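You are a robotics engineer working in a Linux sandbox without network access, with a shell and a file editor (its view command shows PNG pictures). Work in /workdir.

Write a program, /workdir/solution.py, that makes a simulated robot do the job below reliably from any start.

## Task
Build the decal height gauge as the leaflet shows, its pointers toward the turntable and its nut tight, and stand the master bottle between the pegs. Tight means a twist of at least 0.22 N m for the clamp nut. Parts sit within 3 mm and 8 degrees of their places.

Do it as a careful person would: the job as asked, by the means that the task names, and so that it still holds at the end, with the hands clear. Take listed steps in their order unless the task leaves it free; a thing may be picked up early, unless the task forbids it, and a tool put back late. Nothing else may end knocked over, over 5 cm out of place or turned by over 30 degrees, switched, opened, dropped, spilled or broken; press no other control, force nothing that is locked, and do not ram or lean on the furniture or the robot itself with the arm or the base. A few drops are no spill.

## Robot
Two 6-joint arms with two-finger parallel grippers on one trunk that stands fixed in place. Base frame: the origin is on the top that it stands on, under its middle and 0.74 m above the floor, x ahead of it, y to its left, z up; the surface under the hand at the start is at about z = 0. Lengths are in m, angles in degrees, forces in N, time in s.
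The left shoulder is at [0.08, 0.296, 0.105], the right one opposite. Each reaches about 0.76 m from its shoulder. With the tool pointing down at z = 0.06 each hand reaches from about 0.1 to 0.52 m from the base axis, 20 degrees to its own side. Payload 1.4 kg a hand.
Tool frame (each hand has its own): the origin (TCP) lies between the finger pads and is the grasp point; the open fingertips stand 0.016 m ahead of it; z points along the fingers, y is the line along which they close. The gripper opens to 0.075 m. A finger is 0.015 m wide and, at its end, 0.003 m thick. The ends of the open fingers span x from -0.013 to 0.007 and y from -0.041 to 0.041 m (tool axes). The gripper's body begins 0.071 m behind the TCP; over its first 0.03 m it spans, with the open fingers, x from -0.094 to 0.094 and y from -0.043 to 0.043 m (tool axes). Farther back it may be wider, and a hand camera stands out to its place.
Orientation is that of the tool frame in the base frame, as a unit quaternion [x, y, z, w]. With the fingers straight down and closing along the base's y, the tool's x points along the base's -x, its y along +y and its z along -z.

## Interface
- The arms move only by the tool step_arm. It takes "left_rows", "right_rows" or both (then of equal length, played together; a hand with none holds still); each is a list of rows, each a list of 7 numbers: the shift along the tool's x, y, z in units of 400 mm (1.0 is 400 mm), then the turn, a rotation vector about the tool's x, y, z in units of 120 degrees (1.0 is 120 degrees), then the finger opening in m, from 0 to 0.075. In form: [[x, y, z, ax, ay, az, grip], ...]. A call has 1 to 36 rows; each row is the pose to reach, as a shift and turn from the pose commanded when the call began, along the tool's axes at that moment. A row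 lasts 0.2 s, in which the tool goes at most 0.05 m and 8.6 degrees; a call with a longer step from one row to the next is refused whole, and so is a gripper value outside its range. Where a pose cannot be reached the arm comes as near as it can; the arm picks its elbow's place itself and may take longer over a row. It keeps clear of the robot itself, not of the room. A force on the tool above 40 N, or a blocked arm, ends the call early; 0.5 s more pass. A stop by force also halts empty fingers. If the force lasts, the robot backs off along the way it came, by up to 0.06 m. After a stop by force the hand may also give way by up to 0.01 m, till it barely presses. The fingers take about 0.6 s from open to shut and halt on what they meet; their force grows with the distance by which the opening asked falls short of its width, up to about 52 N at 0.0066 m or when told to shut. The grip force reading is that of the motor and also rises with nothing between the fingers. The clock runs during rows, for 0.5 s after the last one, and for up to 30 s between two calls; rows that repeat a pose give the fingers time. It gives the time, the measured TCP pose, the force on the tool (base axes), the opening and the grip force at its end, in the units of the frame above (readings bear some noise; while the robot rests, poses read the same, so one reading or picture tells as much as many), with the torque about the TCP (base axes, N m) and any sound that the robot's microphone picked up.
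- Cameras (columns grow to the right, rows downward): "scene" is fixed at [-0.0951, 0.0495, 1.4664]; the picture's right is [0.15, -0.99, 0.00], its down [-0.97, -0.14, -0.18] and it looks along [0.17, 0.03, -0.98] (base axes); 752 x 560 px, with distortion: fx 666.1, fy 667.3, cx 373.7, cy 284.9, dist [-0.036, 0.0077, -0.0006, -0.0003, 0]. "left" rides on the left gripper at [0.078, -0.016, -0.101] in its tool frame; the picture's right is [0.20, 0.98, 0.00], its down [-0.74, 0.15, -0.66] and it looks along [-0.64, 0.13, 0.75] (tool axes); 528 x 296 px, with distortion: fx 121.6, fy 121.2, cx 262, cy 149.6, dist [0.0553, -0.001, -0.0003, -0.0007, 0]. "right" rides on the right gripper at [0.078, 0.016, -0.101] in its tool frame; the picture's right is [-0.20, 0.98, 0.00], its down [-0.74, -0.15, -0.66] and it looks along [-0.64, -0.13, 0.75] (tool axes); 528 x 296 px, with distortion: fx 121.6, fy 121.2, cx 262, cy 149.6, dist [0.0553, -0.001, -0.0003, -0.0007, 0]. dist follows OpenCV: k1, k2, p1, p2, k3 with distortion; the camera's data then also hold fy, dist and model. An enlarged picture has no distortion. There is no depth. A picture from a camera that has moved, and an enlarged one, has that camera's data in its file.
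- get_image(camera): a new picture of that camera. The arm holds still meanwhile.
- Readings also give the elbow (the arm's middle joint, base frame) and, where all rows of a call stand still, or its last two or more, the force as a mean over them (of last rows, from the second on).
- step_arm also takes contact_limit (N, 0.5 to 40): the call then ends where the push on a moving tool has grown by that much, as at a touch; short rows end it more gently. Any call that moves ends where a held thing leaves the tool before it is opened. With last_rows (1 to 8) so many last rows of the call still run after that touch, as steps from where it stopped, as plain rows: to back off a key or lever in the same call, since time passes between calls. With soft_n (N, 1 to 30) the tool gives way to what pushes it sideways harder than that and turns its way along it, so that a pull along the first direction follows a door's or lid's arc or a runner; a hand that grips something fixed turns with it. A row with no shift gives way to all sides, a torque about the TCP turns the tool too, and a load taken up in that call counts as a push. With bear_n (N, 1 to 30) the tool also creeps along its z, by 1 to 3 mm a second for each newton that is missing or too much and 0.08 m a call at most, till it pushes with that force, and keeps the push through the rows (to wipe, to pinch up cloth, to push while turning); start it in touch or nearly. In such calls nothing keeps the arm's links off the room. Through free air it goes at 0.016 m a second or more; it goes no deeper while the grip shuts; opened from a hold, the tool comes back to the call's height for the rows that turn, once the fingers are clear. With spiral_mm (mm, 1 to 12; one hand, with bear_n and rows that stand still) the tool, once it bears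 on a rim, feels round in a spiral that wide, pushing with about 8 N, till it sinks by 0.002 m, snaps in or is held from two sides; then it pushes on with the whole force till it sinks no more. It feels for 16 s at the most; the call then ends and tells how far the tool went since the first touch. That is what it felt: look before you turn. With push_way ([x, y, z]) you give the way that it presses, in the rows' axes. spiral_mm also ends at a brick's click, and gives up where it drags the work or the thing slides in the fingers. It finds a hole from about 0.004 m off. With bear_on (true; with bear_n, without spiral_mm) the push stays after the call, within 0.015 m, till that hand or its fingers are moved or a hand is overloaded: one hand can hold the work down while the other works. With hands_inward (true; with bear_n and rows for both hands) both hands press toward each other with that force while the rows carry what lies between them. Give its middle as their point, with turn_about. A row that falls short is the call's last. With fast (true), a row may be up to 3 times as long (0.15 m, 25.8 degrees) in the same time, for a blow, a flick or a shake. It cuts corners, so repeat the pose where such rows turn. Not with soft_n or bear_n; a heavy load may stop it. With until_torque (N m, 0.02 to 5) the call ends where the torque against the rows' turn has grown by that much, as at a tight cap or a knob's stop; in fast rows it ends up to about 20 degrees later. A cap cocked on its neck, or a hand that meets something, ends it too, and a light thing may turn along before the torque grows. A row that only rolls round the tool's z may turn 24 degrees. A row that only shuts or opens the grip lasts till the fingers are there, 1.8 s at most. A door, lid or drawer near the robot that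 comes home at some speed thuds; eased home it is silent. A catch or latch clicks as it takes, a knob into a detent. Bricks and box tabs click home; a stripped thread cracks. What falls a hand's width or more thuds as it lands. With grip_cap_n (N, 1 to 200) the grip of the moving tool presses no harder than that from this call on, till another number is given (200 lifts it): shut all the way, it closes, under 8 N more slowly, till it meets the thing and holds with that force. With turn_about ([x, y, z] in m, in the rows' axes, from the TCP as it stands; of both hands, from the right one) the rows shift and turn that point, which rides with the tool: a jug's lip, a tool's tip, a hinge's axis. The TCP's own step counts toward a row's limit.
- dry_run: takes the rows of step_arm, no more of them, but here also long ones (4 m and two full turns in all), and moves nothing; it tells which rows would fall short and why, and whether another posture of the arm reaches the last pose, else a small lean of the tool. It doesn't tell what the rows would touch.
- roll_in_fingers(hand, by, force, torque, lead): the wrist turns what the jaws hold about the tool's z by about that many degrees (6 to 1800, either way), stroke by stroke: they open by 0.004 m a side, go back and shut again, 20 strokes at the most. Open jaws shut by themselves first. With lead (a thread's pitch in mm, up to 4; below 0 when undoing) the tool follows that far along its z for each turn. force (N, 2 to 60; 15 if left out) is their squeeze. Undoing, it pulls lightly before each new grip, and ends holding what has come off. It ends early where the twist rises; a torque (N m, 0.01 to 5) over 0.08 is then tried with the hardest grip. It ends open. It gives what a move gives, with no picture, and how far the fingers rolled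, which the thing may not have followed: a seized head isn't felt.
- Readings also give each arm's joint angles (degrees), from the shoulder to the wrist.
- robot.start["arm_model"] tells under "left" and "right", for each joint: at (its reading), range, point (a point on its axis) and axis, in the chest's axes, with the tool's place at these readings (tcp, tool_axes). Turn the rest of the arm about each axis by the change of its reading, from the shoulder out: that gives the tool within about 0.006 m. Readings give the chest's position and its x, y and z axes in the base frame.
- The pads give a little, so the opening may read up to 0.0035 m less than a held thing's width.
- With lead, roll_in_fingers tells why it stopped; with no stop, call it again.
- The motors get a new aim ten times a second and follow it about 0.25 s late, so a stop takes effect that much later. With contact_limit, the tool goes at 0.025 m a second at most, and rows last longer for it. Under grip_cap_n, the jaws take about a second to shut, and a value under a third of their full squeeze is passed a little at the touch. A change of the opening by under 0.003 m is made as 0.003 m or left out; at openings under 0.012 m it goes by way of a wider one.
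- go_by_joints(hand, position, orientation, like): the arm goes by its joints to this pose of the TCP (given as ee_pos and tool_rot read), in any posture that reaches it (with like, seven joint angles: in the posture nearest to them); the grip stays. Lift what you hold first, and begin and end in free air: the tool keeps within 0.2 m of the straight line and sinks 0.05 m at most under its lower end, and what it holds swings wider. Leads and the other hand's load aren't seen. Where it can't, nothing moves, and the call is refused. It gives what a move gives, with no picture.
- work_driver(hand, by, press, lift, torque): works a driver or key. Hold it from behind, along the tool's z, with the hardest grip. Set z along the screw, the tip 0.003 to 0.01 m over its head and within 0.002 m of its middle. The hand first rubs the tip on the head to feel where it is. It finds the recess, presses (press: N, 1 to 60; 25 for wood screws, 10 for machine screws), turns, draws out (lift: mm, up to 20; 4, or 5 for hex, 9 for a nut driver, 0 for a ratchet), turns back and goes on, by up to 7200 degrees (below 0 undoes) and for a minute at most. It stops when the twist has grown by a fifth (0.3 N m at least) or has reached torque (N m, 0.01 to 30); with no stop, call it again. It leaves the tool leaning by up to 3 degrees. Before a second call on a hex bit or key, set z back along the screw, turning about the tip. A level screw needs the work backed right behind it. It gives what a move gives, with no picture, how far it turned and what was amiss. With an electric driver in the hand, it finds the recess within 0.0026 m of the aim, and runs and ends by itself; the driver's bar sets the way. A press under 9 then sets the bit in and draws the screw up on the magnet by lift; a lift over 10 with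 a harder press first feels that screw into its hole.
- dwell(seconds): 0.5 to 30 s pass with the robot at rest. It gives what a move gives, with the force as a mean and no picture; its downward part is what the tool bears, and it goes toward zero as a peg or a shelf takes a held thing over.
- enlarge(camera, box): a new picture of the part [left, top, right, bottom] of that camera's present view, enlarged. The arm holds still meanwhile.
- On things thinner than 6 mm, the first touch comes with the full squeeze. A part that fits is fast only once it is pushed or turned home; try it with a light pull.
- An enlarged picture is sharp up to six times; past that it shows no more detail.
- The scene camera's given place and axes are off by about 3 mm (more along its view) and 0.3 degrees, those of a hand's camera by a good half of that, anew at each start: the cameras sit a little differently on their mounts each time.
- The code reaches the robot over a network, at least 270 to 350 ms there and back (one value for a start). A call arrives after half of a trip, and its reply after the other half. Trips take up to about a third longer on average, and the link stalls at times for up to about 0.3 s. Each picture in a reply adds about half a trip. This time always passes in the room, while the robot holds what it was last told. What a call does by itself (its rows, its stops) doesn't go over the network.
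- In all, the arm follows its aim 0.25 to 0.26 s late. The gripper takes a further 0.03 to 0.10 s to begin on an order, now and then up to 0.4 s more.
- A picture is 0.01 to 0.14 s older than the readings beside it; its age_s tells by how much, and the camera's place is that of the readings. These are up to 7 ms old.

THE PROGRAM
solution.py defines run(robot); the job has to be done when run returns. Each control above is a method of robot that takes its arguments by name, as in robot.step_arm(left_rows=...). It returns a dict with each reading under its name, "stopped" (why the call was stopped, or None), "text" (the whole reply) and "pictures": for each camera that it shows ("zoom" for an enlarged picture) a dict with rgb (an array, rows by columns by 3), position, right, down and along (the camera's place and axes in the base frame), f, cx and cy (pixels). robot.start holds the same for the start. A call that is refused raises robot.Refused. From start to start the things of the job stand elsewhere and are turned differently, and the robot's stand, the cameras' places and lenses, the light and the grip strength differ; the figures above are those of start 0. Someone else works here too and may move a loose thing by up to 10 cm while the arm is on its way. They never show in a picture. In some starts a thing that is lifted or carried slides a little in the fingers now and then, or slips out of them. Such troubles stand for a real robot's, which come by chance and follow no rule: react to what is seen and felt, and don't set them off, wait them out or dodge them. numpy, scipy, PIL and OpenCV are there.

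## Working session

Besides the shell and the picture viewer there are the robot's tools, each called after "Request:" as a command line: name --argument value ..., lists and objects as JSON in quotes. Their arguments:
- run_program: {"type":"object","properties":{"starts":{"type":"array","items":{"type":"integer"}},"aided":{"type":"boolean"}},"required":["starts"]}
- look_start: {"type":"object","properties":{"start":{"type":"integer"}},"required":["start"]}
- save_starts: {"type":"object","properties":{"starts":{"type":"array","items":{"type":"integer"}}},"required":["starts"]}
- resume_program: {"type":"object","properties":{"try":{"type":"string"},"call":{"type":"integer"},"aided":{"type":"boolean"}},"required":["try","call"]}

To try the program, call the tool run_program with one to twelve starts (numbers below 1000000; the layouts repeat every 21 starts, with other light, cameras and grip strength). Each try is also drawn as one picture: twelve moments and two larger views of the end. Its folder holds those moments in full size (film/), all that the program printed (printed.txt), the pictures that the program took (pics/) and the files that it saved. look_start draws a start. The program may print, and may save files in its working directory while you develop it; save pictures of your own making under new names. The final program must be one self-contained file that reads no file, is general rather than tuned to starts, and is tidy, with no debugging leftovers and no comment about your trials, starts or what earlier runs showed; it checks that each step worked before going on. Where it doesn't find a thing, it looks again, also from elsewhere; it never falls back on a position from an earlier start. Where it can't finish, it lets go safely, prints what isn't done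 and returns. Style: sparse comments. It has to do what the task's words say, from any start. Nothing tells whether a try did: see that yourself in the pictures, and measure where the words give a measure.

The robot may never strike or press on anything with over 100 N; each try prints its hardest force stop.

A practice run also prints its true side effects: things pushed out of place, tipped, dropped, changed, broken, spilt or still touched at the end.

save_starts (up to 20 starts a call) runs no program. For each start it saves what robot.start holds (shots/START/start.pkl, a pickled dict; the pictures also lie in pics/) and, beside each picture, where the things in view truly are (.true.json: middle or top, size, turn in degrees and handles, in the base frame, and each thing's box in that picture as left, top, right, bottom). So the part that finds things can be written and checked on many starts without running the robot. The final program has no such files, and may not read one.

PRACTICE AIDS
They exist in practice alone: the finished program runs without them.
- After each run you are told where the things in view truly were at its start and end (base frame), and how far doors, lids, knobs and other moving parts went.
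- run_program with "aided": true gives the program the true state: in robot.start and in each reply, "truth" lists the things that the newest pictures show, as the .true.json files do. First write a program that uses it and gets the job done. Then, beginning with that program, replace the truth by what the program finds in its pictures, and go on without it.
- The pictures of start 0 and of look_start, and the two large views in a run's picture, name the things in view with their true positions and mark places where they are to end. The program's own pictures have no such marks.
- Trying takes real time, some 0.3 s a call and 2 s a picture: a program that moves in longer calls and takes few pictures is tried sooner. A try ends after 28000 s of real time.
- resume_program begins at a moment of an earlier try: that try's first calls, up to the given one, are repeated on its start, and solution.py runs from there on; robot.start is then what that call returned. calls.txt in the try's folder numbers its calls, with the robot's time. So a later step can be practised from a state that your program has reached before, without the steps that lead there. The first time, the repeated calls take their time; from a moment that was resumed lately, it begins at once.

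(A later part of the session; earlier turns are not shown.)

Request:
run_program --starts '[3012,3013,3014,3015,3016,3017,3018,3019,3020,3021,3022,3023]'

```text
start 3012: the program ran to its end; ended at 1513 s after 609 calls; force stops 0; side effects: none; picture: runs/053_start3012/film.png
truly, at the start (base frame, m): bronze bush middle [0.196, 0.597, 0.011], turned 132.0 degrees; thrust bearing middle [0.592, 0.352, 0.006], turned 83.0 degrees; turntable cross middle [0.099, 0.588, 0.007], turned -172.0 degrees; centring peg middle [0.291, 0.612, 0.014], turned -37.0 degrees; centring peg middle [0.38, 0.558, 0.017], turned -90.0 degrees; centring peg middle [0.38, 0.513, 0.017], turned -90.0 degrees; centring peg middle [0.38, 0.468, 0.017], turned -90.0 degrees; square column middle [0.38, 0.124, 0.103], turned -106.0 degrees; yellow spacer middle [0.2, -0.113, 0.008], turned 29.0 degrees; yellow pointer middle [0.345, -0.008, 0.006], turned 169.0 degrees; green spacer middle [0.139, 0.2, 0.014], turned -125.0 degrees; green pointer middle [0.45, -0.093, 0.006], turned 179.0 degrees; orange spacer middle [0.208, 0.024, 0.023], turned -108.0 degrees; orange pointer middle [0.293, 0.058, 0.006], turned 164.0 degrees; purple spacer middle [0.318, -0.166, 0.01], turned -139.0 degrees; purple pointer middle [0.287, -0.081, 0.006], turned -168.0 degrees
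truly, at the end (base frame, m): bronze bush middle [0.295, 0.27, 0.023], turned 55.0 degrees; thrust bearing middle [0.295, 0.27, 0.018], turned 114.0 degrees; turntable cross middle [0.295, 0.27, 0.03], turned 91.0 degrees; centring peg middle [0.325, 0.3, 0.039], turned -97.0 degrees; centring peg middle [0.264, 0.299, 0.039], turned -120.0 degrees; centring peg middle [0.265, 0.239, 0.039], turned -135.0 degrees; centring peg middle [0.325, 0.24, 0.039], turned -134.0 degrees; square column middle [0.295, 0.162, 0.116], turned -89.0 degrees; yellow spacer middle [0.295, 0.163, 0.045], turned 76.0 degrees; yellow pointer middle [0.295, 0.187, 0.059], turned -91.0 degrees; green spacer middle [0.295, 0.162, 0.079], turned 147.0 degrees; green pointer middle [0.295, 0.186, 0.099], turned -89.0 degrees; orange spacer middle [0.294, 0.161, 0.128], turned -74.0 degrees; orange pointer middle [0.295, 0.186, 0.156], turned -90.0 degrees; purple spacer middle [0.294, 0.162, 0.172], turned -110.0 degrees; purple pointer middle [0.296, 0.187, 0.188], turned -93.0 degrees
nut tightened; the motors read 0.59 N m
done

start 3013: the program ran to its end; ended at 1790 s after 747 calls; force stops 0; side effects: none; picture: runs/053_start3013/film.png
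truly, at the start (base frame, m): bronze bush middle [0.702, 0.286, 0.011], turned -4.0 degrees; thrust bearing middle [0.718, 0.213, 0.006], turned 130.0 degrees; turntable cross middle [0.604, 0.48, 0.007], turned -156.0 degrees; centring peg middle [0.768, 0.401, 0.014], turned 169.0 degrees; centring peg middle [0.663, 0.338, 0.017], turned -135.0 degrees; centring peg middle [0.631, 0.306, 0.017], turned -135.0 degrees; centring peg middle [0.599, 0.274, 0.017], turned -135.0 degrees; square column middle [0.48, 0.423, 0.01], turned 35.0 degrees; yellow pointer middle [0.164, 0.019, 0.006], turned 133.0 degrees; green spacer middle [0.476, 0.033, 0.014], turned 32.0 degrees; green pointer middle [0.182, -0.175, 0.006], turned 152.0 degrees; orange spacer middle [0.083, -0.063, 0.023], turned 31.0 degrees; orange pointer middle [0.249, 0.013, 0.006], turned 146.0 degrees; purple spacer middle [0.041, -0.092, 0.01], turned 34.0 degrees; purple pointer middle [0.137, -0.035, 0.006], turned 121.0 degrees; thick washer middle [0.422, -0.047, 0.005], turned -172.0 degrees
truly, at the end (base frame, m): bronze bush middle [0.399, 0.194, 0.023], turned -16.0 degrees; thrust bearing middle [0.399, 0.194, 0.018], turned 130.0 degrees; turntable cross middle [0.399, 0.194, 0.03], turned 136.0 degrees; centring peg middle [0.356, 0.193, 0.039], turned -149.0 degrees; centring peg middle [0.399, 0.236, 0.039], turned -148.0 degrees; centring peg middle [0.442, 0.195, 0.039], turned -149.0 degrees; square column middle [0.323, 0.118, 0.116], turned 47.0 degrees; yellow pointer middle [0.34, 0.136, 0.059], turned -135.0 degrees; green spacer middle [0.323, 0.119, 0.079], turned 32.0 degrees; green pointer middle [0.339, 0.136, 0.099], turned -132.0 degrees; orange spacer middle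 [0.323, 0.117, 0.128], turned -43.0 degrees; orange pointer middle [0.34, 0.135, 0.156], turned -135.0 degrees; purple pointer middle [0.341, 0.135, 0.188], turned -138.0 degrees; thick washer middle [0.323, 0.118, 0.198], turned -162.0 degrees; master bottle middle [0.398, 0.193, 0.141], turned -152.0 degrees; clamp nut middle [0.323, 0.118, 0.213], turned 57.0 degrees
the peg 3 has shifted in the fingers
nut tightened; the motors read 0.57 N m
done

start 3014: the program ran to its end; ended at 1737 s after 717 calls; force stops 0; side effects: none; picture: runs/053_start3014/film.png
truly, at the start (base frame, m): bronze bush middle [0.043, -0.06, 0.011], turned 3.0 degrees; thrust bearing middle [0.297, 0.197, 0.006], turned 4.0 degrees; turntable cross middle [0.152, -0.125, 0.007], turned -175.0 degrees; centring peg middle [0.38, 0.203, 0.017], turned -90.0 degrees; centring peg middle [0.38, 0.158, 0.017], turned -90.0 degrees; centring peg middle [0.38, 0.113, 0.017], turned -90.0 degrees; centring peg middle [0.38, 0.068, 0.017], turned -90.0 degrees; square column middle [0.12, -0.375, 0.103], turned 174.0 degrees; yellow spacer middle [0.12, -0.567, 0.008], turned -24.0 degrees; yellow pointer middle [0.249, -0.413, 0.006], turned -164.0 degrees; green spacer middle [0.227, -0.65, 0.014], turned -105.0 degrees; green pointer middle [0.244, -0.566, 0.006], turned -168.0 degrees; orange spacer middle [0.311, -0.298, 0.023], turned -162.0 degrees; orange pointer middle [0.325, -0.345, 0.006], turned -180.0 degrees; purple spacer middle [0.437, -0.592, 0.01], turned -3.0 degrees; purple pointer middle [0.35, -0.497, 0.006], turned -167.0 degrees
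truly, at the end (base frame, m): thrust bearing middle [0.294, -0.13, 0.018], turned -26.0 degrees; turntable cross middle [0.295, -0.129, 0.03], turned 91.0 degrees; centring peg middle [0.264, -0.16, 0.039], turned -143.0 degrees; centring peg middle [0.264, -0.1, 0.039], turned -121.0 degrees; centring peg middle [0.325, -0.16, 0.039], turned -119.0 degrees; centring peg middle [0.325, -0.099, 0.039], turned -105.0 degrees; square column middle [0.295, -0.238, 0.116], turned -88.0 degrees; yellow spacer middle [0.295, -0.237, 0.045], turned 82.0 degrees; yellow pointer middle [0.295, -0.213, 0.059], turned -89.0 degrees; green spacer middle [0.295, -0.237, 0.079], turned -29.0 degrees; green pointer middle [0.295, -0.213, 0.099], turned -90.0 degrees; orange spacer middle [0.295, -0.237, 0.128], turned 170.0 degrees; orange pointer middle [0.295, -0.213, 0.156], turned -89.0 degrees; purple spacer middle [0.295, -0.238, 0.172], turned 42.0 degrees; purple pointer middle [0.296, -0.213, 0.188], turned -92.0 degrees; thick washer middle [0.295, -0.237, 0.198], turned 179.0 degrees
the right arm was stopped on its way
nut tightened; the motors read 0.54 N m
done

start 3015: the program ran to its end; ended at 1674 s after 697 calls; force stops 0; side effects: none; picture: runs/053_start3015/film.png
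truly, at the start (base frame, m): bronze bush middle [0.469, -0.25, 0.011], turned -8.0 degrees; thrust bearing middle [0.287, 0.013, 0.006], turned -89.0 degrees; turntable cross middle [0.158, -0.007, 0.007], turned 178.0 degrees; centring peg middle [0.25, 0.317, 0.014], turned -167.0 degrees; centring peg middle [0.38, 0.158, 0.017], turned -90.0 degrees; centring peg middle [0.38, 0.113, 0.017], turned -90.0 degrees; centring peg middle [0.38, 0.068, 0.017], turned -90.0 degrees; square column middle [0.163, -0.195, 0.103], turned 85.0 degrees; yellow spacer middle [0.055, -0.479, 0.008], turned -21.0 degrees; yellow pointer middle [0.29, -0.397, 0.006], turned -173.0 degrees; green spacer middle [0.428, -0.158, 0.014], turned -66.0 degrees; green pointer middle [0.264, -0.555, 0.006], turned 174.0 degrees; orange spacer middle [0.486, -0.538, 0.023], turned 70.0 degrees; orange pointer middle [0.325, -0.334, 0.006], turned -177.0 degrees; purple spacer middle [0.2, -0.318, 0.01], turned 124.0 degrees; purple pointer middle [0.45, -0.435, 0.006], turned 6.0 degrees
truly, at the end (base frame, m): turntable cross middle [0.295, -0.13, 0.03], turned 89.0 degrees; centring peg middle [0.325, -0.161, 0.039], turned 87.0 degrees; centring peg middle [0.265, -0.1, 0.039], turned -120.0 degrees; centring peg middle [0.264, -0.16, 0.039], turned -123.0 degrees; centring peg middle [0.326, -0.101, 0.039], turned -120.0 degrees; square column middle [0.295, -0.238, 0.116], turned 91.0 degrees; yellow pointer middle [0.294, -0.214, 0.059], turned -87.0 degrees; green pointer middle [0.295, -0.213, 0.099], turned -89.0 degrees; orange spacer middle [0.295, -0.237, 0.128], turned 113.0 degrees; orange pointer middle [0.295, -0.213, 0.156], turned -90.0 degrees; purple spacer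 middle [0.295, -0.238, 0.172], turned 180.0 degrees; purple pointer middle [0.296, -0.213, 0.188], turned -93.0 degrees; thick washer middle [0.295, -0.238, 0.198], turned 132.0 degrees; master bottle middle [0.295, -0.13, 0.141], turned -102.0 degrees; clamp nut middle [0.295, -0.238, 0.213], turned -148.0 degrees
the right arm was stopped on its way
the green pointer is no longer under the hand
nut tightened; the motors read 0.60 N m
done

start 3016: the program ran to its end; ended at 1644 s after 686 calls; force stops 0; side effects: none; picture: runs/053_start3016/film.png
truly, at the start (base frame, m): bronze bush middle [0.209, 0.357, 0.011], turned -165.0 degrees; thrust bearing middle [0.248, 0.425, 0.006], turned -18.0 degrees; turntable cross middle [0.181, 0.619, 0.007], turned 122.0 degrees; centring peg middle [0.38, 0.603, 0.017], turned -90.0 degrees; centring peg middle [0.38, 0.558, 0.017], turned -90.0 degrees; centring peg middle [0.38, 0.513, 0.017], turned -90.0 degrees; centring peg middle [0.352, 0.404, 0.014], turned -121.0 degrees; square column middle [0.176, 0.098, 0.103], turned -170.0 degrees; yellow spacer middle [0.322, -0.174, 0.008], turned 46.0 degrees; yellow pointer middle [0.285, -0.016, 0.006], turned -170.0 degrees; green spacer middle [0.49, 0.102, 0.014], turned -57.0 degrees; green pointer middle [0.267, -0.121, 0.006], turned -172.0 degrees; orange spacer middle [0.425, -0.143, 0.023], turned 39.0 degrees; orange pointer middle [0.323, 0.062, 0.006], turned -121.0 degrees; purple spacer middle [0.475, 0.054, 0.01], turned -85.0 degrees; purple pointer middle [0.325, -0.069, 0.006], turned -180.0 degrees
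truly, at the end (base frame, m): bronze bush middle [0.295, 0.27, 0.023], turned 131.0 degrees; thrust bearing middle [0.295, 0.27, 0.018], turned -47.0 degrees; turntable cross middle [0.295, 0.27, 0.03], turned 1.0 degrees; centring peg middle [0.266, 0.239, 0.039], turned -148.0 degrees; centring peg middle [0.264, 0.3, 0.039], turned -118.0 degrees; centring peg middle [0.325, 0.301, 0.039], turned -135.0 degrees; square column middle [0.295, 0.162, 0.116], turned -89.0 degrees; yellow pointer middle [0.295, 0.186, 0.059], turned -89.0 degrees; green spacer middle [0.295, 0.162, 0.079], turned -54.0 degrees; green pointer middle [0.294, 0.186, 0.099], turned -89.0 degrees; orange spacer middle [0.295, 0.162, 0.128], turned 55.0 degrees; orange pointer middle [0.295, 0.187, 0.156], turned -90.0 degrees; purple spacer middle [0.295, 0.162, 0.172], turned -87.0 degrees; purple pointer middle [0.296, 0.187, 0.188], turned -93.0 degrees; thick washer middle [0.295, 0.162, 0.198], turned 77.0 degrees; master bottle middle [0.294, 0.271, 0.141], turned -60.0 degrees
the left arm was stopped on its way
nut tightened; the motors read 0.65 N m
done

start 3017: the program ran to its end; ended at 1536 s after 626 calls; force stops 0; side effects: none; picture: runs/053_start3017/film.png
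truly, at the start (base frame, m): bronze bush middle [0.227, 0.466, 0.011], turned -110.0 degrees; thrust bearing middle [0.502, 0.628, 0.006], turned 105.0 degrees; turntable cross middle [0.201, 0.621, 0.007], turned -113.0 degrees; centring peg middle [0.38, 0.603, 0.017], turned -90.0 degrees; centring peg middle [0.38, 0.558, 0.017], turned -90.0 degrees; centring peg middle [0.38, 0.513, 0.017], turned -90.0 degrees; centring peg middle [0.438, 0.366, 0.014], turned -133.0 degrees; square column middle [0.211, 0.124, 0.103], turned -132.0 degrees; yellow spacer middle [0.089, 0.104, 0.008], turned -30.0 degrees; yellow pointer middle [0.342, -0.012, 0.006], turned -161.0 degrees; green spacer middle [0.243, 0.407, 0.014], turned -31.0 degrees; green pointer middle [0.416, -0.144, 0.006], turned 151.0 degrees; orange spacer middle [0.207, -0.147, 0.023], turned 94.0 degrees; orange pointer middle [0.299, 0.069, 0.006], turned -173.0 degrees; purple spacer middle [0.13, 0.217, 0.01], turned 155.0 degrees; purple pointer middle [0.213, -0.012, 0.006], turned -8.0 degrees
truly, at the end (base frame, m): bronze bush middle [0.295, 0.27, 0.023], turned -153.0 degrees; thrust bearing middle [0.296, 0.27, 0.018], turned 90.0 degrees; turntable cross middle [0.296, 0.27, 0.03], turned 179.0 degrees; centring peg middle [0.265, 0.24, 0.039], turned -151.0 degrees; centring peg middle [0.266, 0.301, 0.039], turned -123.0 degrees; centring peg middle [0.326, 0.239, 0.039], turned -121.0 degrees; square column middle [0.295, 0.162, 0.116], turned -89.0 degrees; yellow pointer middle [0.294, 0.186, 0.059], turned -89.0 degrees; green spacer middle [0.295, 0.163, 0.079], turned -120.0 degrees; green pointer middle [0.294, 0.186, 0.099], turned -89.0 degrees; orange spacer middle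 [0.295, 0.162, 0.128], turned 140.0 degrees; orange pointer middle [0.295, 0.186, 0.156], turned -90.0 degrees; purple spacer middle [0.295, 0.162, 0.172], turned 63.0 degrees; purple pointer middle [0.296, 0.187, 0.188], turned -93.0 degrees; thick washer middle [0.295, 0.162, 0.198], turned 66.0 degrees; master bottle middle [0.297, 0.269, 0.141], turned -130.0 degrees
nut tightened; the motors read 0.55 N m
done

start 3018: the program ran to its end; ended at 1642 s after 660 calls; force stops 0; side effects: none; picture: runs/053_start3018/film.png
truly, at the start (base frame, m): bronze bush middle [0.243, 0.499, 0.011], turned -118.0 degrees; thrust bearing middle [0.551, 0.443, 0.006], turned 0.0 degrees; turntable cross middle [0.237, 0.609, 0.007], turned 62.0 degrees; centring peg middle [0.365, 0.64, 0.014], turned 116.0 degrees; centring peg middle [0.38, 0.558, 0.017], turned -90.0 degrees; centring peg middle [0.38, 0.513, 0.017], turned -90.0 degrees; centring peg middle [0.374, 0.431, 0.014], turned 54.0 degrees; square column middle [0.25, 0.396, 0.103], turned -103.0 degrees; yellow spacer middle [0.467, 0.206, 0.008], turned -84.0 degrees; yellow pointer middle [0.217, 0.064, 0.006], turned 123.0 degrees; green spacer middle [0.171, 0.248, 0.014], turned -147.0 degrees; green pointer middle [0.291, -0.018, 0.006], turned -177.0 degrees; orange spacer middle [0.229, -0.182, 0.023], turned -83.0 degrees; orange pointer middle [0.337, 0.076, 0.006], turned -179.0 degrees; purple spacer middle [0.34, -0.219, 0.01], turned -112.0 degrees; purple pointer middle [0.356, -0.108, 0.006], turned 3.0 degrees
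truly, at the end (base frame, m): bronze bush middle [0.295, 0.27, 0.023], turned -165.0 degrees; turntable cross middle [0.294, 0.269, 0.03], turned 1.0 degrees; centring peg middle [0.325, 0.3, 0.039], turned 54.0 degrees; centring peg middle [0.265, 0.238, 0.039], turned -149.0 degrees; centring peg middle [0.264, 0.299, 0.039], turned -105.0 degrees; centring peg middle [0.325, 0.24, 0.039], turned -20.0 degrees; square column middle [0.295, 0.162, 0.116], turned -89.0 degrees; yellow spacer middle [0.295, 0.161, 0.045], turned -98.0 degrees; yellow pointer middle [0.295, 0.186, 0.059], turned -89.0 degrees; green spacer middle [0.296, 0.162, 0.079], turned 154.0 degrees; green pointer middle [0.295, 0.186, 0.099], turned -89.0 degrees; orange spacer middle [0.294, 0.162, 0.128], turned -38.0 degrees; orange pointer middle [0.295, 0.186, 0.156], turned -90.0 degrees; purple spacer middle [0.295, 0.162, 0.172], turned -83.0 degrees; purple pointer middle [0.296, 0.187, 0.188], turned -93.0 degrees; thick washer middle [0.295, 0.162, 0.198], turned 134.0 degrees
the left arm was stopped on its way
nut tightened; the motors read 0.53 N m
done

start 3019: the program ran to its end; ended at 2128 s after 837 calls; force stops 0; side effects: none; picture: runs/053_start3019/film.png
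truly, at the start (base frame, m): bronze bush middle [0.293, 0.141, 0.011], turned -34.0 degrees; thrust bearing middle [0.503, 0.08, 0.006], turned 96.0 degrees; turntable cross middle [0.199, 0.121, 0.007], turned -68.0 degrees; centring peg middle [0.414, 0.263, 0.014], turned -72.0 degrees; centring peg middle [0.38, 0.158, 0.017], turned -90.0 degrees; centring peg middle [0.38, 0.113, 0.017], turned -90.0 degrees; centring peg middle [0.38, 0.068, 0.017], turned -90.0 degrees; square column middle [0.231, -0.383, 0.103], turned -23.0 degrees; yellow spacer middle [0.136, -0.497, 0.008], turned -68.0 degrees; yellow pointer middle [0.317, -0.416, 0.006], turned -174.0 degrees; green spacer middle [0.289, -0.329, 0.014], turned 162.0 degrees; green pointer middle [0.29, -0.575, 0.006], turned 16.0 degrees; orange spacer middle [0.119, -0.17, 0.023], turned -168.0 degrees; orange pointer middle [0.43, -0.244, 0.006], turned -173.0 degrees; purple spacer middle [0.366, -0.515, 0.01], turned 104.0 degrees; purple pointer middle [0.292, -0.498, 0.006], turned -157.0 degrees
truly, at the end (base frame, m): bronze bush middle [0.295, -0.13, 0.023], turned -61.0 degrees; thrust bearing middle [0.295, -0.13, 0.018], turned 66.0 degrees; turntable cross middle [0.296, -0.13, 0.03], turned -179.0 degrees; centring peg middle [0.325, -0.1, 0.039], turned -131.0 degrees; centring peg middle [0.266, -0.161, 0.039], turned -118.0 degrees; centring peg middle [0.265, -0.101, 0.039], turned -119.0 degrees; centring peg middle [0.327, -0.16, 0.039], turned -105.0 degrees; square column middle [0.295, -0.238, 0.116], turned 1.0 degrees; yellow pointer middle [0.294, -0.213, 0.059], turned -89.0 degrees; green spacer middle [0.295, -0.238, 0.079], turned 148.0 degrees; green pointer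 middle [0.295, -0.214, 0.099], turned -89.0 degrees; orange spacer middle [0.295, -0.237, 0.128], turned -107.0 degrees; orange pointer middle [0.295, -0.213, 0.156], turned -90.0 degrees; purple spacer middle [0.295, -0.237, 0.172], turned 148.0 degrees; purple pointer middle [0.296, -0.213, 0.188], turned -93.0 degrees; thick washer middle [0.295, -0.238, 0.198], turned -64.0 degrees
nut tightened; the motors read 0.55 N m
the right arm was stopped on its way
the bottle could not be fitted
not done: bottle

start 3020: the simulator could not run this start; take another

start 3021: the program ran to its end; ended at 2241 s after 888 calls; force stops 0; side effects: none; picture: runs/053_start3021/film.png
truly, at the start (base frame, m): bronze bush middle [0.034, -0.076, 0.011], turned 30.0 degrees; thrust bearing middle [0.208, 0.092, 0.006], turned 36.0 degrees; turntable cross middle [-0.193, 0.019, 0.007], turned 153.0 degrees; centring peg middle [-0.016, 0.2, 0.017], turned -45.0 degrees; centring peg middle [0.016, 0.168, 0.017], turned -45.0 degrees; centring peg middle [0.048, 0.136, 0.017], turned -45.0 degrees; centring peg middle [0.08, 0.104, 0.017], turned -45.0 degrees; square column middle [0.429, -0.116, 0.103], turned 111.0 degrees; yellow spacer middle [0.225, -0.338, 0.008], turned -159.0 degrees; yellow pointer middle [0.349, -0.304, 0.006], turned -116.0 degrees; green spacer middle [0.55, -0.246, 0.014], turned -19.0 degrees; green pointer middle [0.506, -0.345, 0.006], turned 158.0 degrees; orange spacer middle [0.363, -0.481, 0.023], turned -118.0 degrees; orange pointer middle [0.315, -0.229, 0.006], turned -142.0 degrees; purple spacer middle [0.182, -0.312, 0.01], turned -65.0 degrees; purple pointer middle [0.408, -0.334, 0.006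], turned 43.0 degrees
truly, at the end (base frame, m): turntable cross middle [0.16, -0.095, 0.03], turned -134.0 degrees; centring peg middle [0.161, -0.138, 0.039], turned -134.0 degrees; centring peg middle [0.203, -0.095, 0.039], turned -46.0 degrees; centring peg middle [0.118, -0.096, 0.039], turned 136.0 degrees; square column middle [0.235, -0.172, 0.116], turned 46.0 degrees; yellow pointer middle [0.217, -0.156, 0.059], turned -41.0 degrees; green spacer middle [0.236, -0.171, 0.079], turned 30.0 degrees; green pointer middle [0.218, -0.155, 0.099], turned -44.0 degrees; orange spacer middle [0.235, -0.172, 0.128], turned -42.0 degrees; orange pointer middle [0.218, -0.154, 0.156], turned -45.0 degrees; purple spacer middle [0.235, -0.171, 0.172], turned 84.0 degrees; purple pointer middle [0.219, -0.154, 0.188], turned -48.0 degrees; thick washer middle [0.236, -0.171, 0.198], turned -83.0 degrees; master bottle middle [0.161, -0.095, 0.141], turned 42.0 degrees; clamp nut middle [0.235, -0.172, 0.213], turned -48.0 degrees; gauge leaflet middle [0.517, 0.011, 0.133], turned -47.0 degrees
the column did not come up
the column has shifted in the fingers
nut tightened; the motors read 0.56 N m
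done

start 3022: the program ran to its end; ended at 1674 s after 683 calls; force stops 0; side effects: none; picture: runs/053_start3022/film.png
truly, at the start (base frame, m): bronze bush middle [0.385, -0.178, 0.011], turned -107.0 degrees; thrust bearing middle [0.426, -0.007, 0.006], turned -118.0 degrees; turntable cross middle [0.525, 0.056, 0.007], turned -81.0 degrees; centring peg middle [0.38, 0.203, 0.017], turned -90.0 degrees; centring peg middle [0.38, 0.158, 0.017], turned -90.0 degrees; centring peg middle [0.38, 0.113, 0.017], turned -90.0 degrees; centring peg middle [0.38, 0.068, 0.017], turned -90.0 degrees; square column middle [0.481, -0.507, 0.103], turned 29.0 degrees; yellow spacer middle [0.465, -0.24, 0.008], turned -7.0 degrees; green spacer middle [0.322, -0.298, 0.014], turned 157.0 degrees; green pointer middle [0.24, -0.418, 0.006], turned 177.0 degrees; orange spacer middle [0.183, -0.121, 0.023], turned -25.0 degrees; orange pointer middle [0.341, -0.355, 0.006], turned -177.0 degrees; purple spacer middle [0.483, -0.428, 0.01], turned -10.0 degrees; purple pointer middle [0.273, -0.495, 0.006], turned 148.0 degrees; thick washer middle [0.484, -0.364, 0.005], turned 37.0 degrees
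truly, at the end (base frame, m): thrust bearing middle [0.295, -0.13, 0.018], turned -118.0 degrees; turntable cross middle [0.295, -0.13, 0.03], turned -180.0 degrees; centring peg middle [0.326, -0.099, 0.039], turned -135.0 degrees; centring peg middle [0.326, -0.16, 0.039], turned -136.0 degrees; centring peg middle [0.265, -0.1, 0.039], turned -121.0 degrees; centring peg middle [0.265, -0.161, 0.039], turned -103.0 degrees; square column middle [0.295, -0.238, 0.116], turned 91.0 degrees; yellow pointer middle [0.295, -0.213, 0.059], turned -89.0 degrees; green pointer middle [0.295, -0.213, 0.099], turned -89.0 degrees; orange spacer middle [0.295, -0.238, 0.128], turned -100.0 degrees; orange pointer middle [0.295, -0.213, 0.156], turned -90.0 degrees; purple spacer middle [0.295, -0.238, 0.172], turned 17.0 degrees; purple pointer middle [0.296, -0.213, 0.188], turned -93.0 degrees; thick washer middle [0.295, -0.237, 0.198], turned 61.0 degrees; master bottle middle [0.296, -0.131, 0.141], turned -168.0 degrees; clamp nut middle [0.295, -0.238, 0.213], turned -89.0 degrees
nut tightened; the motors read 0.52 N m
done

start 3023: the program ran to its end; ended at 2214 s after 926 calls; force stops 0; side effects: none; picture: runs/053_start3023/film.png
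truly, at the start (base frame, m): thrust bearing middle [0.685, 0.197, 0.006], turned 98.0 degrees; turntable cross middle [0.548, 0.446, 0.007], turned -57.0 degrees; centring peg middle [0.701, 0.478, 0.014], turned -11.0 degrees; centring peg middle [0.663, 0.338, 0.017], turned -135.0 degrees; centring peg middle [0.631, 0.306, 0.017], turned -135.0 degrees; centring peg middle [0.531, 0.213, 0.007], turned 114.0 degrees; square column middle [0.504, 0.206, 0.103], turned -138.0 degrees; yellow spacer middle [0.243, -0.206, 0.008], turned -94.0 degrees; yellow pointer middle [0.145, 0.034, 0.006], turned 142.0 degrees; green spacer middle [-0.016, -0.084, 0.014], turned -48.0 degrees; green pointer middle [0.165, -0.169, 0.006], turned 115.0 degrees; orange spacer middle [0.176, 0.118, 0.023], turned 41.0 degrees; orange pointer middle [0.243, 0.035, 0.006], turned 112.0 degrees; purple spacer middle [0.011, 0.149, 0.01], turned 45.0 degrees; purple pointer middle [0.197, -0.102, 0.006], turned 117.0 degrees; thick washer middle [0.33, -0.137, 0.005], turned 78.0 degrees
truly, at the end (base frame, m): thrust bearing middle [0.4, 0.195, 0.018], turned 114.0 degrees; turntable cross middle [0.4, 0.195, 0.03], turned -132.0 degrees; centring peg middle [0.399, 0.238, 0.039], turned -147.0 degrees; centring peg middle [0.403, 0.152, 0.039], turned -163.0 degrees; square column middle [0.323, 0.118, 0.116], turned -44.0 degrees; yellow pointer middle [0.34, 0.135, 0.059], turned -135.0 degrees; green spacer middle [0.323, 0.117, 0.079], turned -54.0 degrees; green pointer middle [0.34, 0.135, 0.099], turned -134.0 degrees; orange spacer middle [0.323, 0.118, 0.128], turned 25.0 degrees; orange pointer middle [0.341, 0.135, 0.156], turned -135.0 degrees; purple spacer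 middle [0.323, 0.118, 0.172], turned 44.0 degrees; purple pointer middle [0.341, 0.134, 0.188], turned -138.0 degrees; thick washer middle [0.323, 0.117, 0.198], turned 101.0 degrees; master bottle middle [0.4, 0.195, 0.141], turned -122.0 degrees; clamp nut middle [0.323, 0.118, 0.213], turned 108.0 degrees; gauge leaflet middle [0.517, -0.165, 0.133], turned -135.0 degrees
the left hand cannot reach that far
nut tightened; the motors read 0.58 N m
done
```

```bash
cd /workdir/runs/053_start3019; ls; cat printed.txt; tail -150 calls.txt | cut -c1-220; ls pics | tail -20
```

```text
calls.txt
film
film.png
pics
printed.txt
solution.py
nut tightened; the motors read 0.55 N m
the right arm was stopped on its way
the bottle could not be fitted
not done: bottle
688 1716.1 s enlarge
689 1720.4 s step_arm
690 1720.8 s enlarge
691 1725.1 s step_arm
692 1729.5 s step_arm
693 1731.7 s step_arm
694 1732.0 s enlarge
695 1733.0 s enlarge
696 1734.2 s enlarge
697 1743.6 s step_arm
698 1744.0 s enlarge
699 1744.8 s enlarge
700 1749.5 s step_arm
701 1749.9 s enlarge
702 1754.2 s step_arm
703 1754.5 s enlarge
704 1758.9 s step_arm
705 1763.3 s step_arm
706 1765.4 s step_arm
707 1765.7 s enlarge
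708 1767.0 s enlarge
709 1771.1 s step_arm
710 1775.0 s step_arm
711 1775.3 s enlarge
712 1775.9 s enlarge
713 1776.4 s enlarge
714 1776.9 s enlarge
715 1777.5 s enlarge
716 1778.0 s enlarge
717 1778.5 s enlarge
718 1779.1 s enlarge
719 1779.6 s enlarge
720 1789.2 s step_arm
721 1795.1 s step_arm
722 1795.5 s enlarge
723 1796.4 s enlarge
724 1801.4 s step_arm
725 1801.8 s enlarge
726 1806.4 s step_arm
727 1806.7 s enlarge
728 1811.4 s step_arm
729 1815.6 s step_arm
730 1817.7 s step_arm
731 1818.0 s enlarge
732 1819.1 s enlarge
733 1820.2 s enlarge
734 1830.9 s step_arm
735 1831.3 s enlarge
736 1832.2 s enlarge
737 1836.9 s step_arm
738 1837.2 s enlarge
739 1841.5 s step_arm
740 1841.9 s enlarge
741 1846.2 s step_arm
742 1850.6 s step_arm
743 1852.7 s step_arm
744 1853.0 s enlarge
745 1854.3 s enlarge
746 1864.1 s step_arm
747 1868.4 s step_arm
748 1868.8 s enlarge
749 1869.6 s enlarge
750 1874.5 s step_arm
751 1874.8 s enlarge
752 1879.4 s step_arm
753 1879.7 s enlarge
754 1884.2 s step_arm
755 1888.7 s step_arm
756 1890.8 s step_arm
757 1891.1 s enlarge
758 1892.5 s enlarge
759 1901.7 s step_arm
760 1908.0 s step_arm
761 1908.3 s enlarge
762 1909.4 s enlarge
763 1914.1 s step_arm
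764 1914.4 s enlarge
765 1918.8 s step_arm
766 1919.1 s enlarge
767 1923.5 s step_arm
768 1927.9 s step_arm
769 1930.0 s step_arm
770 1930.3 s enlarge
771 1931.7 s enlarge
772 1943.3 s step_arm
773 1947.5 s step_arm
774 1947.8 s enlarge
775 1948.6 s enlarge
776 1953.5 s step_arm
777 1953.8 s enlarge
778 1958.3 s step_arm
779 1958.6 s enlarge
780 1963.1 s step_arm
781 1967.6 s step_arm
782 1969.6 s step_arm
783 1970.0 s enlarge
784 1971.3 s enlarge
785 1984.5 s step_arm
786 1984.8 s enlarge
787 1985.6 s enlarge
788 1990.3 s step_arm
789 1990.6 s enlarge
790 1994.9 s step_arm
791 1995.2 s enlarge
792 1999.5 s step_arm
793 2003.9 s step_arm
794 2006.0 s step_arm
795 2006.3 s enlarge
796 2007.7 s enlarge
797 2018.3 s step_arm
798 2023.5 s step_arm
799 2027.9 s step_arm
800 2028.2 s enlarge
801 2029.1 s enlarge
802 2034.1 s step_arm
803 2034.4 s enlarge
804 2038.9 s step_arm
805 2039.2 s enlarge
806 2043.7 s step_arm
807 2048.0 s step_arm
808 2050.0 s step_arm
809 2050.4 s enlarge
810 2051.5 s enlarge
811 2052.8 s enlarge
812 2062.4 s step_arm
813 2067.6 s step_arm
814 2068.0 s enlarge
815 2068.8 s enlarge
816 2073.6 s step_arm
817 2074.0 s enlarge
818 2078.9 s step_arm
819 2079.3 s enlarge
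820 2083.4 s step_arm
821 2087.9 s step_arm
822 2089.9 s step_arm
823 2090.3 s enlarge
824 2091.9 s enlarge
825 2100.1 s step_arm
826 2100.4 s enlarge
827 2101.2 s enlarge
828 2106.1 s step_arm
829 2106.4 s enlarge
830 2111.0 s step_arm
831 2111.3 s enlarge
832 2115.9 s step_arm
833 2120.2 s step_arm
834 2122.2 s step_arm
835 2122.6 s enlarge
836 2123.2 s enlarge
837 2128.0 s step_arm
881_zoom.json
881_zoom.png
883_zoom.json
883_zoom.png
887_zoom.json
887_zoom.png
888_zoom.json
888_zoom.png
890_zoom.json
890_zoom.png
891_zoom.json
891_zoom.png
893_zoom.json
893_zoom.png
895_zoom.json
895_zoom.png
899_zoom.json
899_zoom.png
900_zoom.json
900_zoom.png
```

View /workdir/runs/053_start3019/film.png

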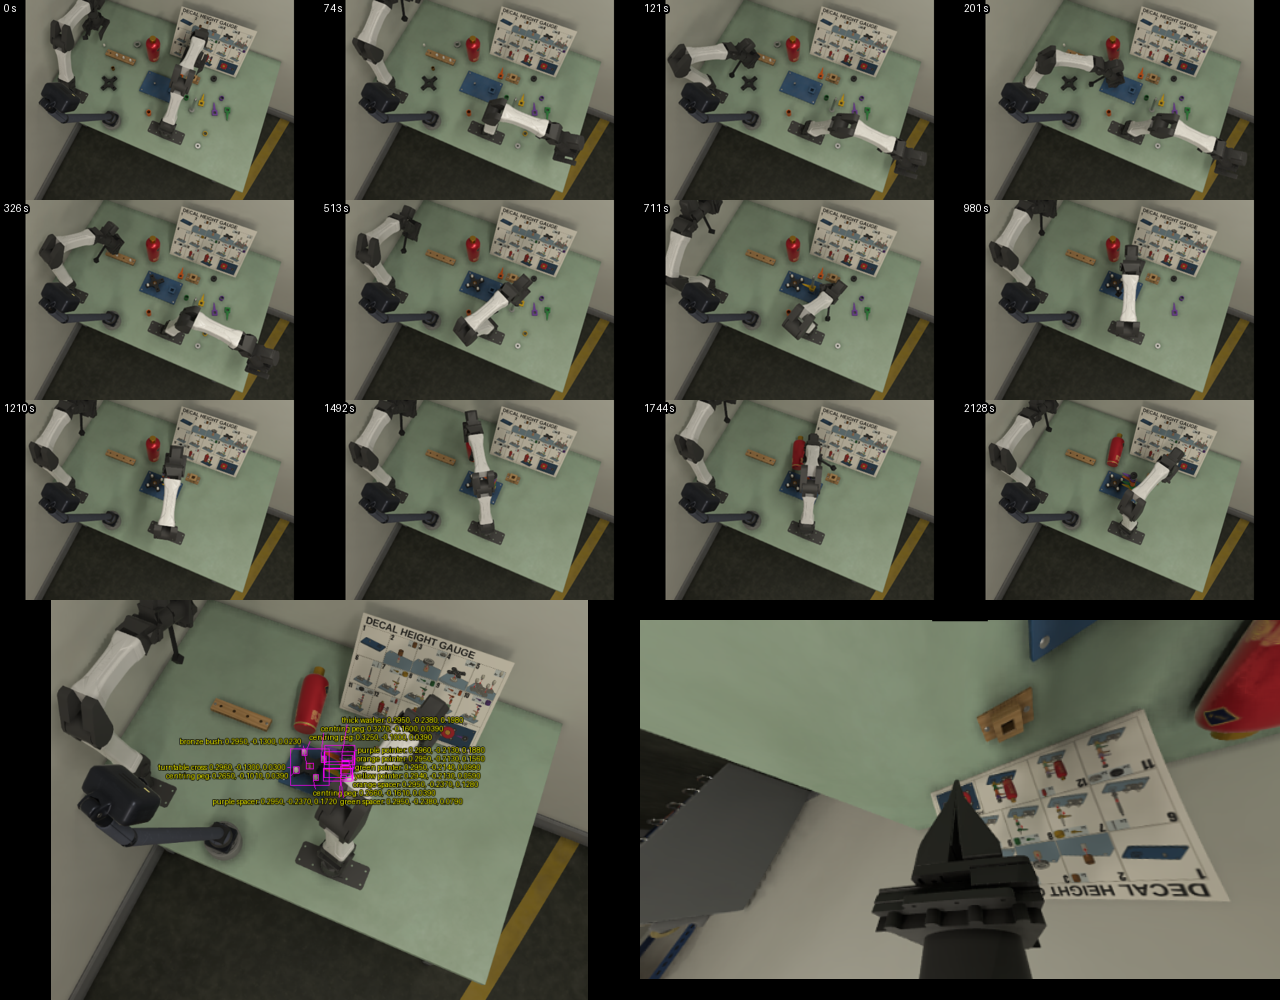

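```bash
cd /workdir/runs/053_start3019; awk '$2>1370 && $2<1640' calls.txt | cut -c1-200 | tr '\n' ';'; echo; ls film; ls pics | grep png | tail -150 | tr '\n' ' '; cat pics/700_zoom.json 2>/dev/null | head -40
```

```text
563 1374.1 s step_arm;564 1378.9 s step_arm;565 1379.3 s enlarge;566 1384.5 s step_arm;567 1389.4 s step_arm;568 1389.7 s enlarge;569 1395.0 s step_arm;570 1400.1 s step_arm;571 1400.5 s enlarge;572 1405.8 s step_arm;573 1410.7 s step_arm;574 1411.0 s enlarge;575 1416.3 s step_arm;576 1421.2 s step_arm;577 1421.5 s enlarge;578 1426.8 s step_arm;579 1431.7 s step_arm;580 1432.0 s enlarge;581 1437.2 s step_arm;582 1442.1 s step_arm;583 1442.5 s enlarge;584 1449.9 s step_arm;585 1451.2 s step_arm;586 1452.5 s step_arm;587 1453.7 s step_arm;588 1455.2 s step_arm;589 1456.6 s step_arm;590 1458.9 s step_arm;591 1461.2 s step_arm;592 1461.5 s enlarge;593 1465.5 s step_arm;594 1466.6 s go_by_joints;595 1466.9 s enlarge;596 1467.7 s enlarge;597 1472.0 s step_arm;598 1476.8 s step_arm;599 1477.2 s enlarge;600 1480.9 s step_arm;601 1485.0 s step_arm;602 1492.2 s step_arm;603 1493.7 s step_arm;604 1499.3 s step_arm;605 1501.9 s step_arm;606 1503.4 s step_arm;607 1503.8 s enlarge;608 1508.1 s step_arm;609 1509.2 s go_by_joints;610 1514.4 s step_arm;611 1515.4 s go_by_joints;612 1515.8 s enlarge;613 1516.3 s enlarge;614 1516.8 s enlarge;615 1517.4 s enlarge;616 1517.9 s enlarge;617 1518.5 s enlarge;618 1519.0 s enlarge;619 1519.5 s enlarge;620 1520.0 s enlarge;621 1528.7 s step_arm;622 1535.6 s step_arm;623 1536.0 s enlarge;624 1536.8 s enlarge;625 1541.7 s step_arm;626 1542.0 s enlarge;627 1546.4 s step_arm;628 1546.7 s enlarge;629 1551.1 s step_arm;630 1557.0 s step_arm;631 1559.0 s step_arm;632 1559.4 s enlarge;633 1560.7 s enlarge;634 1570.2 s step_arm;635 1570.6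 s enlarge;636 1571.5 s enlarge;637 1576.4 s step_arm;638 1576.8 s enlarge;639 1581.3 s step_arm;640 1581.7 s enlarge;641 1586.2 s step_arm;642 1593.5 s step_arm;643 1595.6 s step_arm;644 1595.9 s enlarge;645 1597.3 s enlarge;646 1604.6 s step_arm;647 1611.7 s step_arm;648 1612.1 s enlarge;649 1612.8 s enlarge;650 1617.8 s step_arm;651 1618.1 s enlarge;652 1622.9 s step_arm;653 1623.2 s enlarge;654 1627.7 s step_arm;655 1633.6 s step_arm;656 1635.7 s step_arm;657 1636.0 s enlarge;
00_0s.png
01_74s.png
02_121s.png
03_201s.png
04_326s.png
05_513s.png
06_711s.png
07_980s.png
08_1210s.png
09_1492s.png
10_1744s.png
11_2128s.png
566_zoom.png 569_zoom.png 571_zoom.png 574_zoom.png 577_zoom.png 580_zoom.png 583_zoom.png 586_zoom.png 590_zoom.png 593_zoom.png 596_zoom.png 599_zoom.png 602_zoom.png 605_zoom.png 608_zoom.png 612_zoom.png 615_zoom.png 618_zoom.png 621_zoom.png 624_zoom.png 627_zoom.png 630_zoom.png 634_zoom.png 637_zoom.png 640_zoom.png 649_zoom.png 652_zoom.png 653_zoom.png 656_zoom.png 665_zoom.png 670_zoom.png 671_zoom.png 672_zoom.png 673_zoom.png 674_zoom.png 675_zoom.png 676_zoom.png 677_zoom.png 678_zoom.png 681_zoom.png 682_zoom.png 684_zoom.png 686_zoom.png 690_zoom.png 691_zoom.png 693_zoom.png 694_zoom.png 697_zoom.png 699_zoom.png 703_zoom.png 704_zoom.png 707_zoom.png 708_zoom.png 710_zoom.png 712_zoom.png 716_zoom.png 720_zoom.png 721_zoom.png 722_zoom.png 723_zoom.png 724_zoom.png 725_zoom.png 727_zoom.png 728_zoom.png 729_zoom.png 732_zoom.png 733_zoom.png 735_zoom.png 737_zoom.png 741_zoom.png 742_zoom.png 743_zoom.png 745_zoom.png 746_zoom.png 748_zoom.png 750_zoom.png 754_zoom.png 755_zoom.png 756_zoom.png 759_zoom.png 760_zoom.png 762_zoom.png 764_zoom.png 768_zoom.png 769_zoom.png 772_zoom.png 773_zoom.png 774_zoom.png 775_zoom.png 776_zoom.png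 777_zoom.png 778_zoom.png 779_zoom.png 780_zoom.png 783_zoom.png 784_zoom.png 786_zoom.png 788_zoom.png 792_zoom.png 793_zoom.png 794_zoom.png 796_zoom.png 797_zoom.png 800_zoom.png 802_zoom.png 806_zoom.png 807_zoom.png 810_zoom.png 811_zoom.png 813_zoom.png 815_zoom.png 819_zoom.png 820_zoom.png 823_zoom.png 824_zoom.png 826_zoom.png 828_zoom.png 832_zoom.png 833_zoom.png 837_zoom.png 838_zoom.png 840_zoom.png 842_zoom.png 846_zoom.png 847_zoom.png 849_zoom.png 850_zoom.png 852_zoom.png 854_zoom.png 858_zoom.png 859_zoom.png 863_zoom.png 864_zoom.png 866_zoom.png 868_zoom.png 873_zoom.png 874_zoom.png 875_zoom.png 878_zoom.png 879_zoom.png 881_zoom.png 883_zoom.png 887_zoom.png 888_zoom.png 890_zoom.png 891_zoom.png 893_zoom.png 895_zoom.png 899_zoom.png 900_zoom.png 
```

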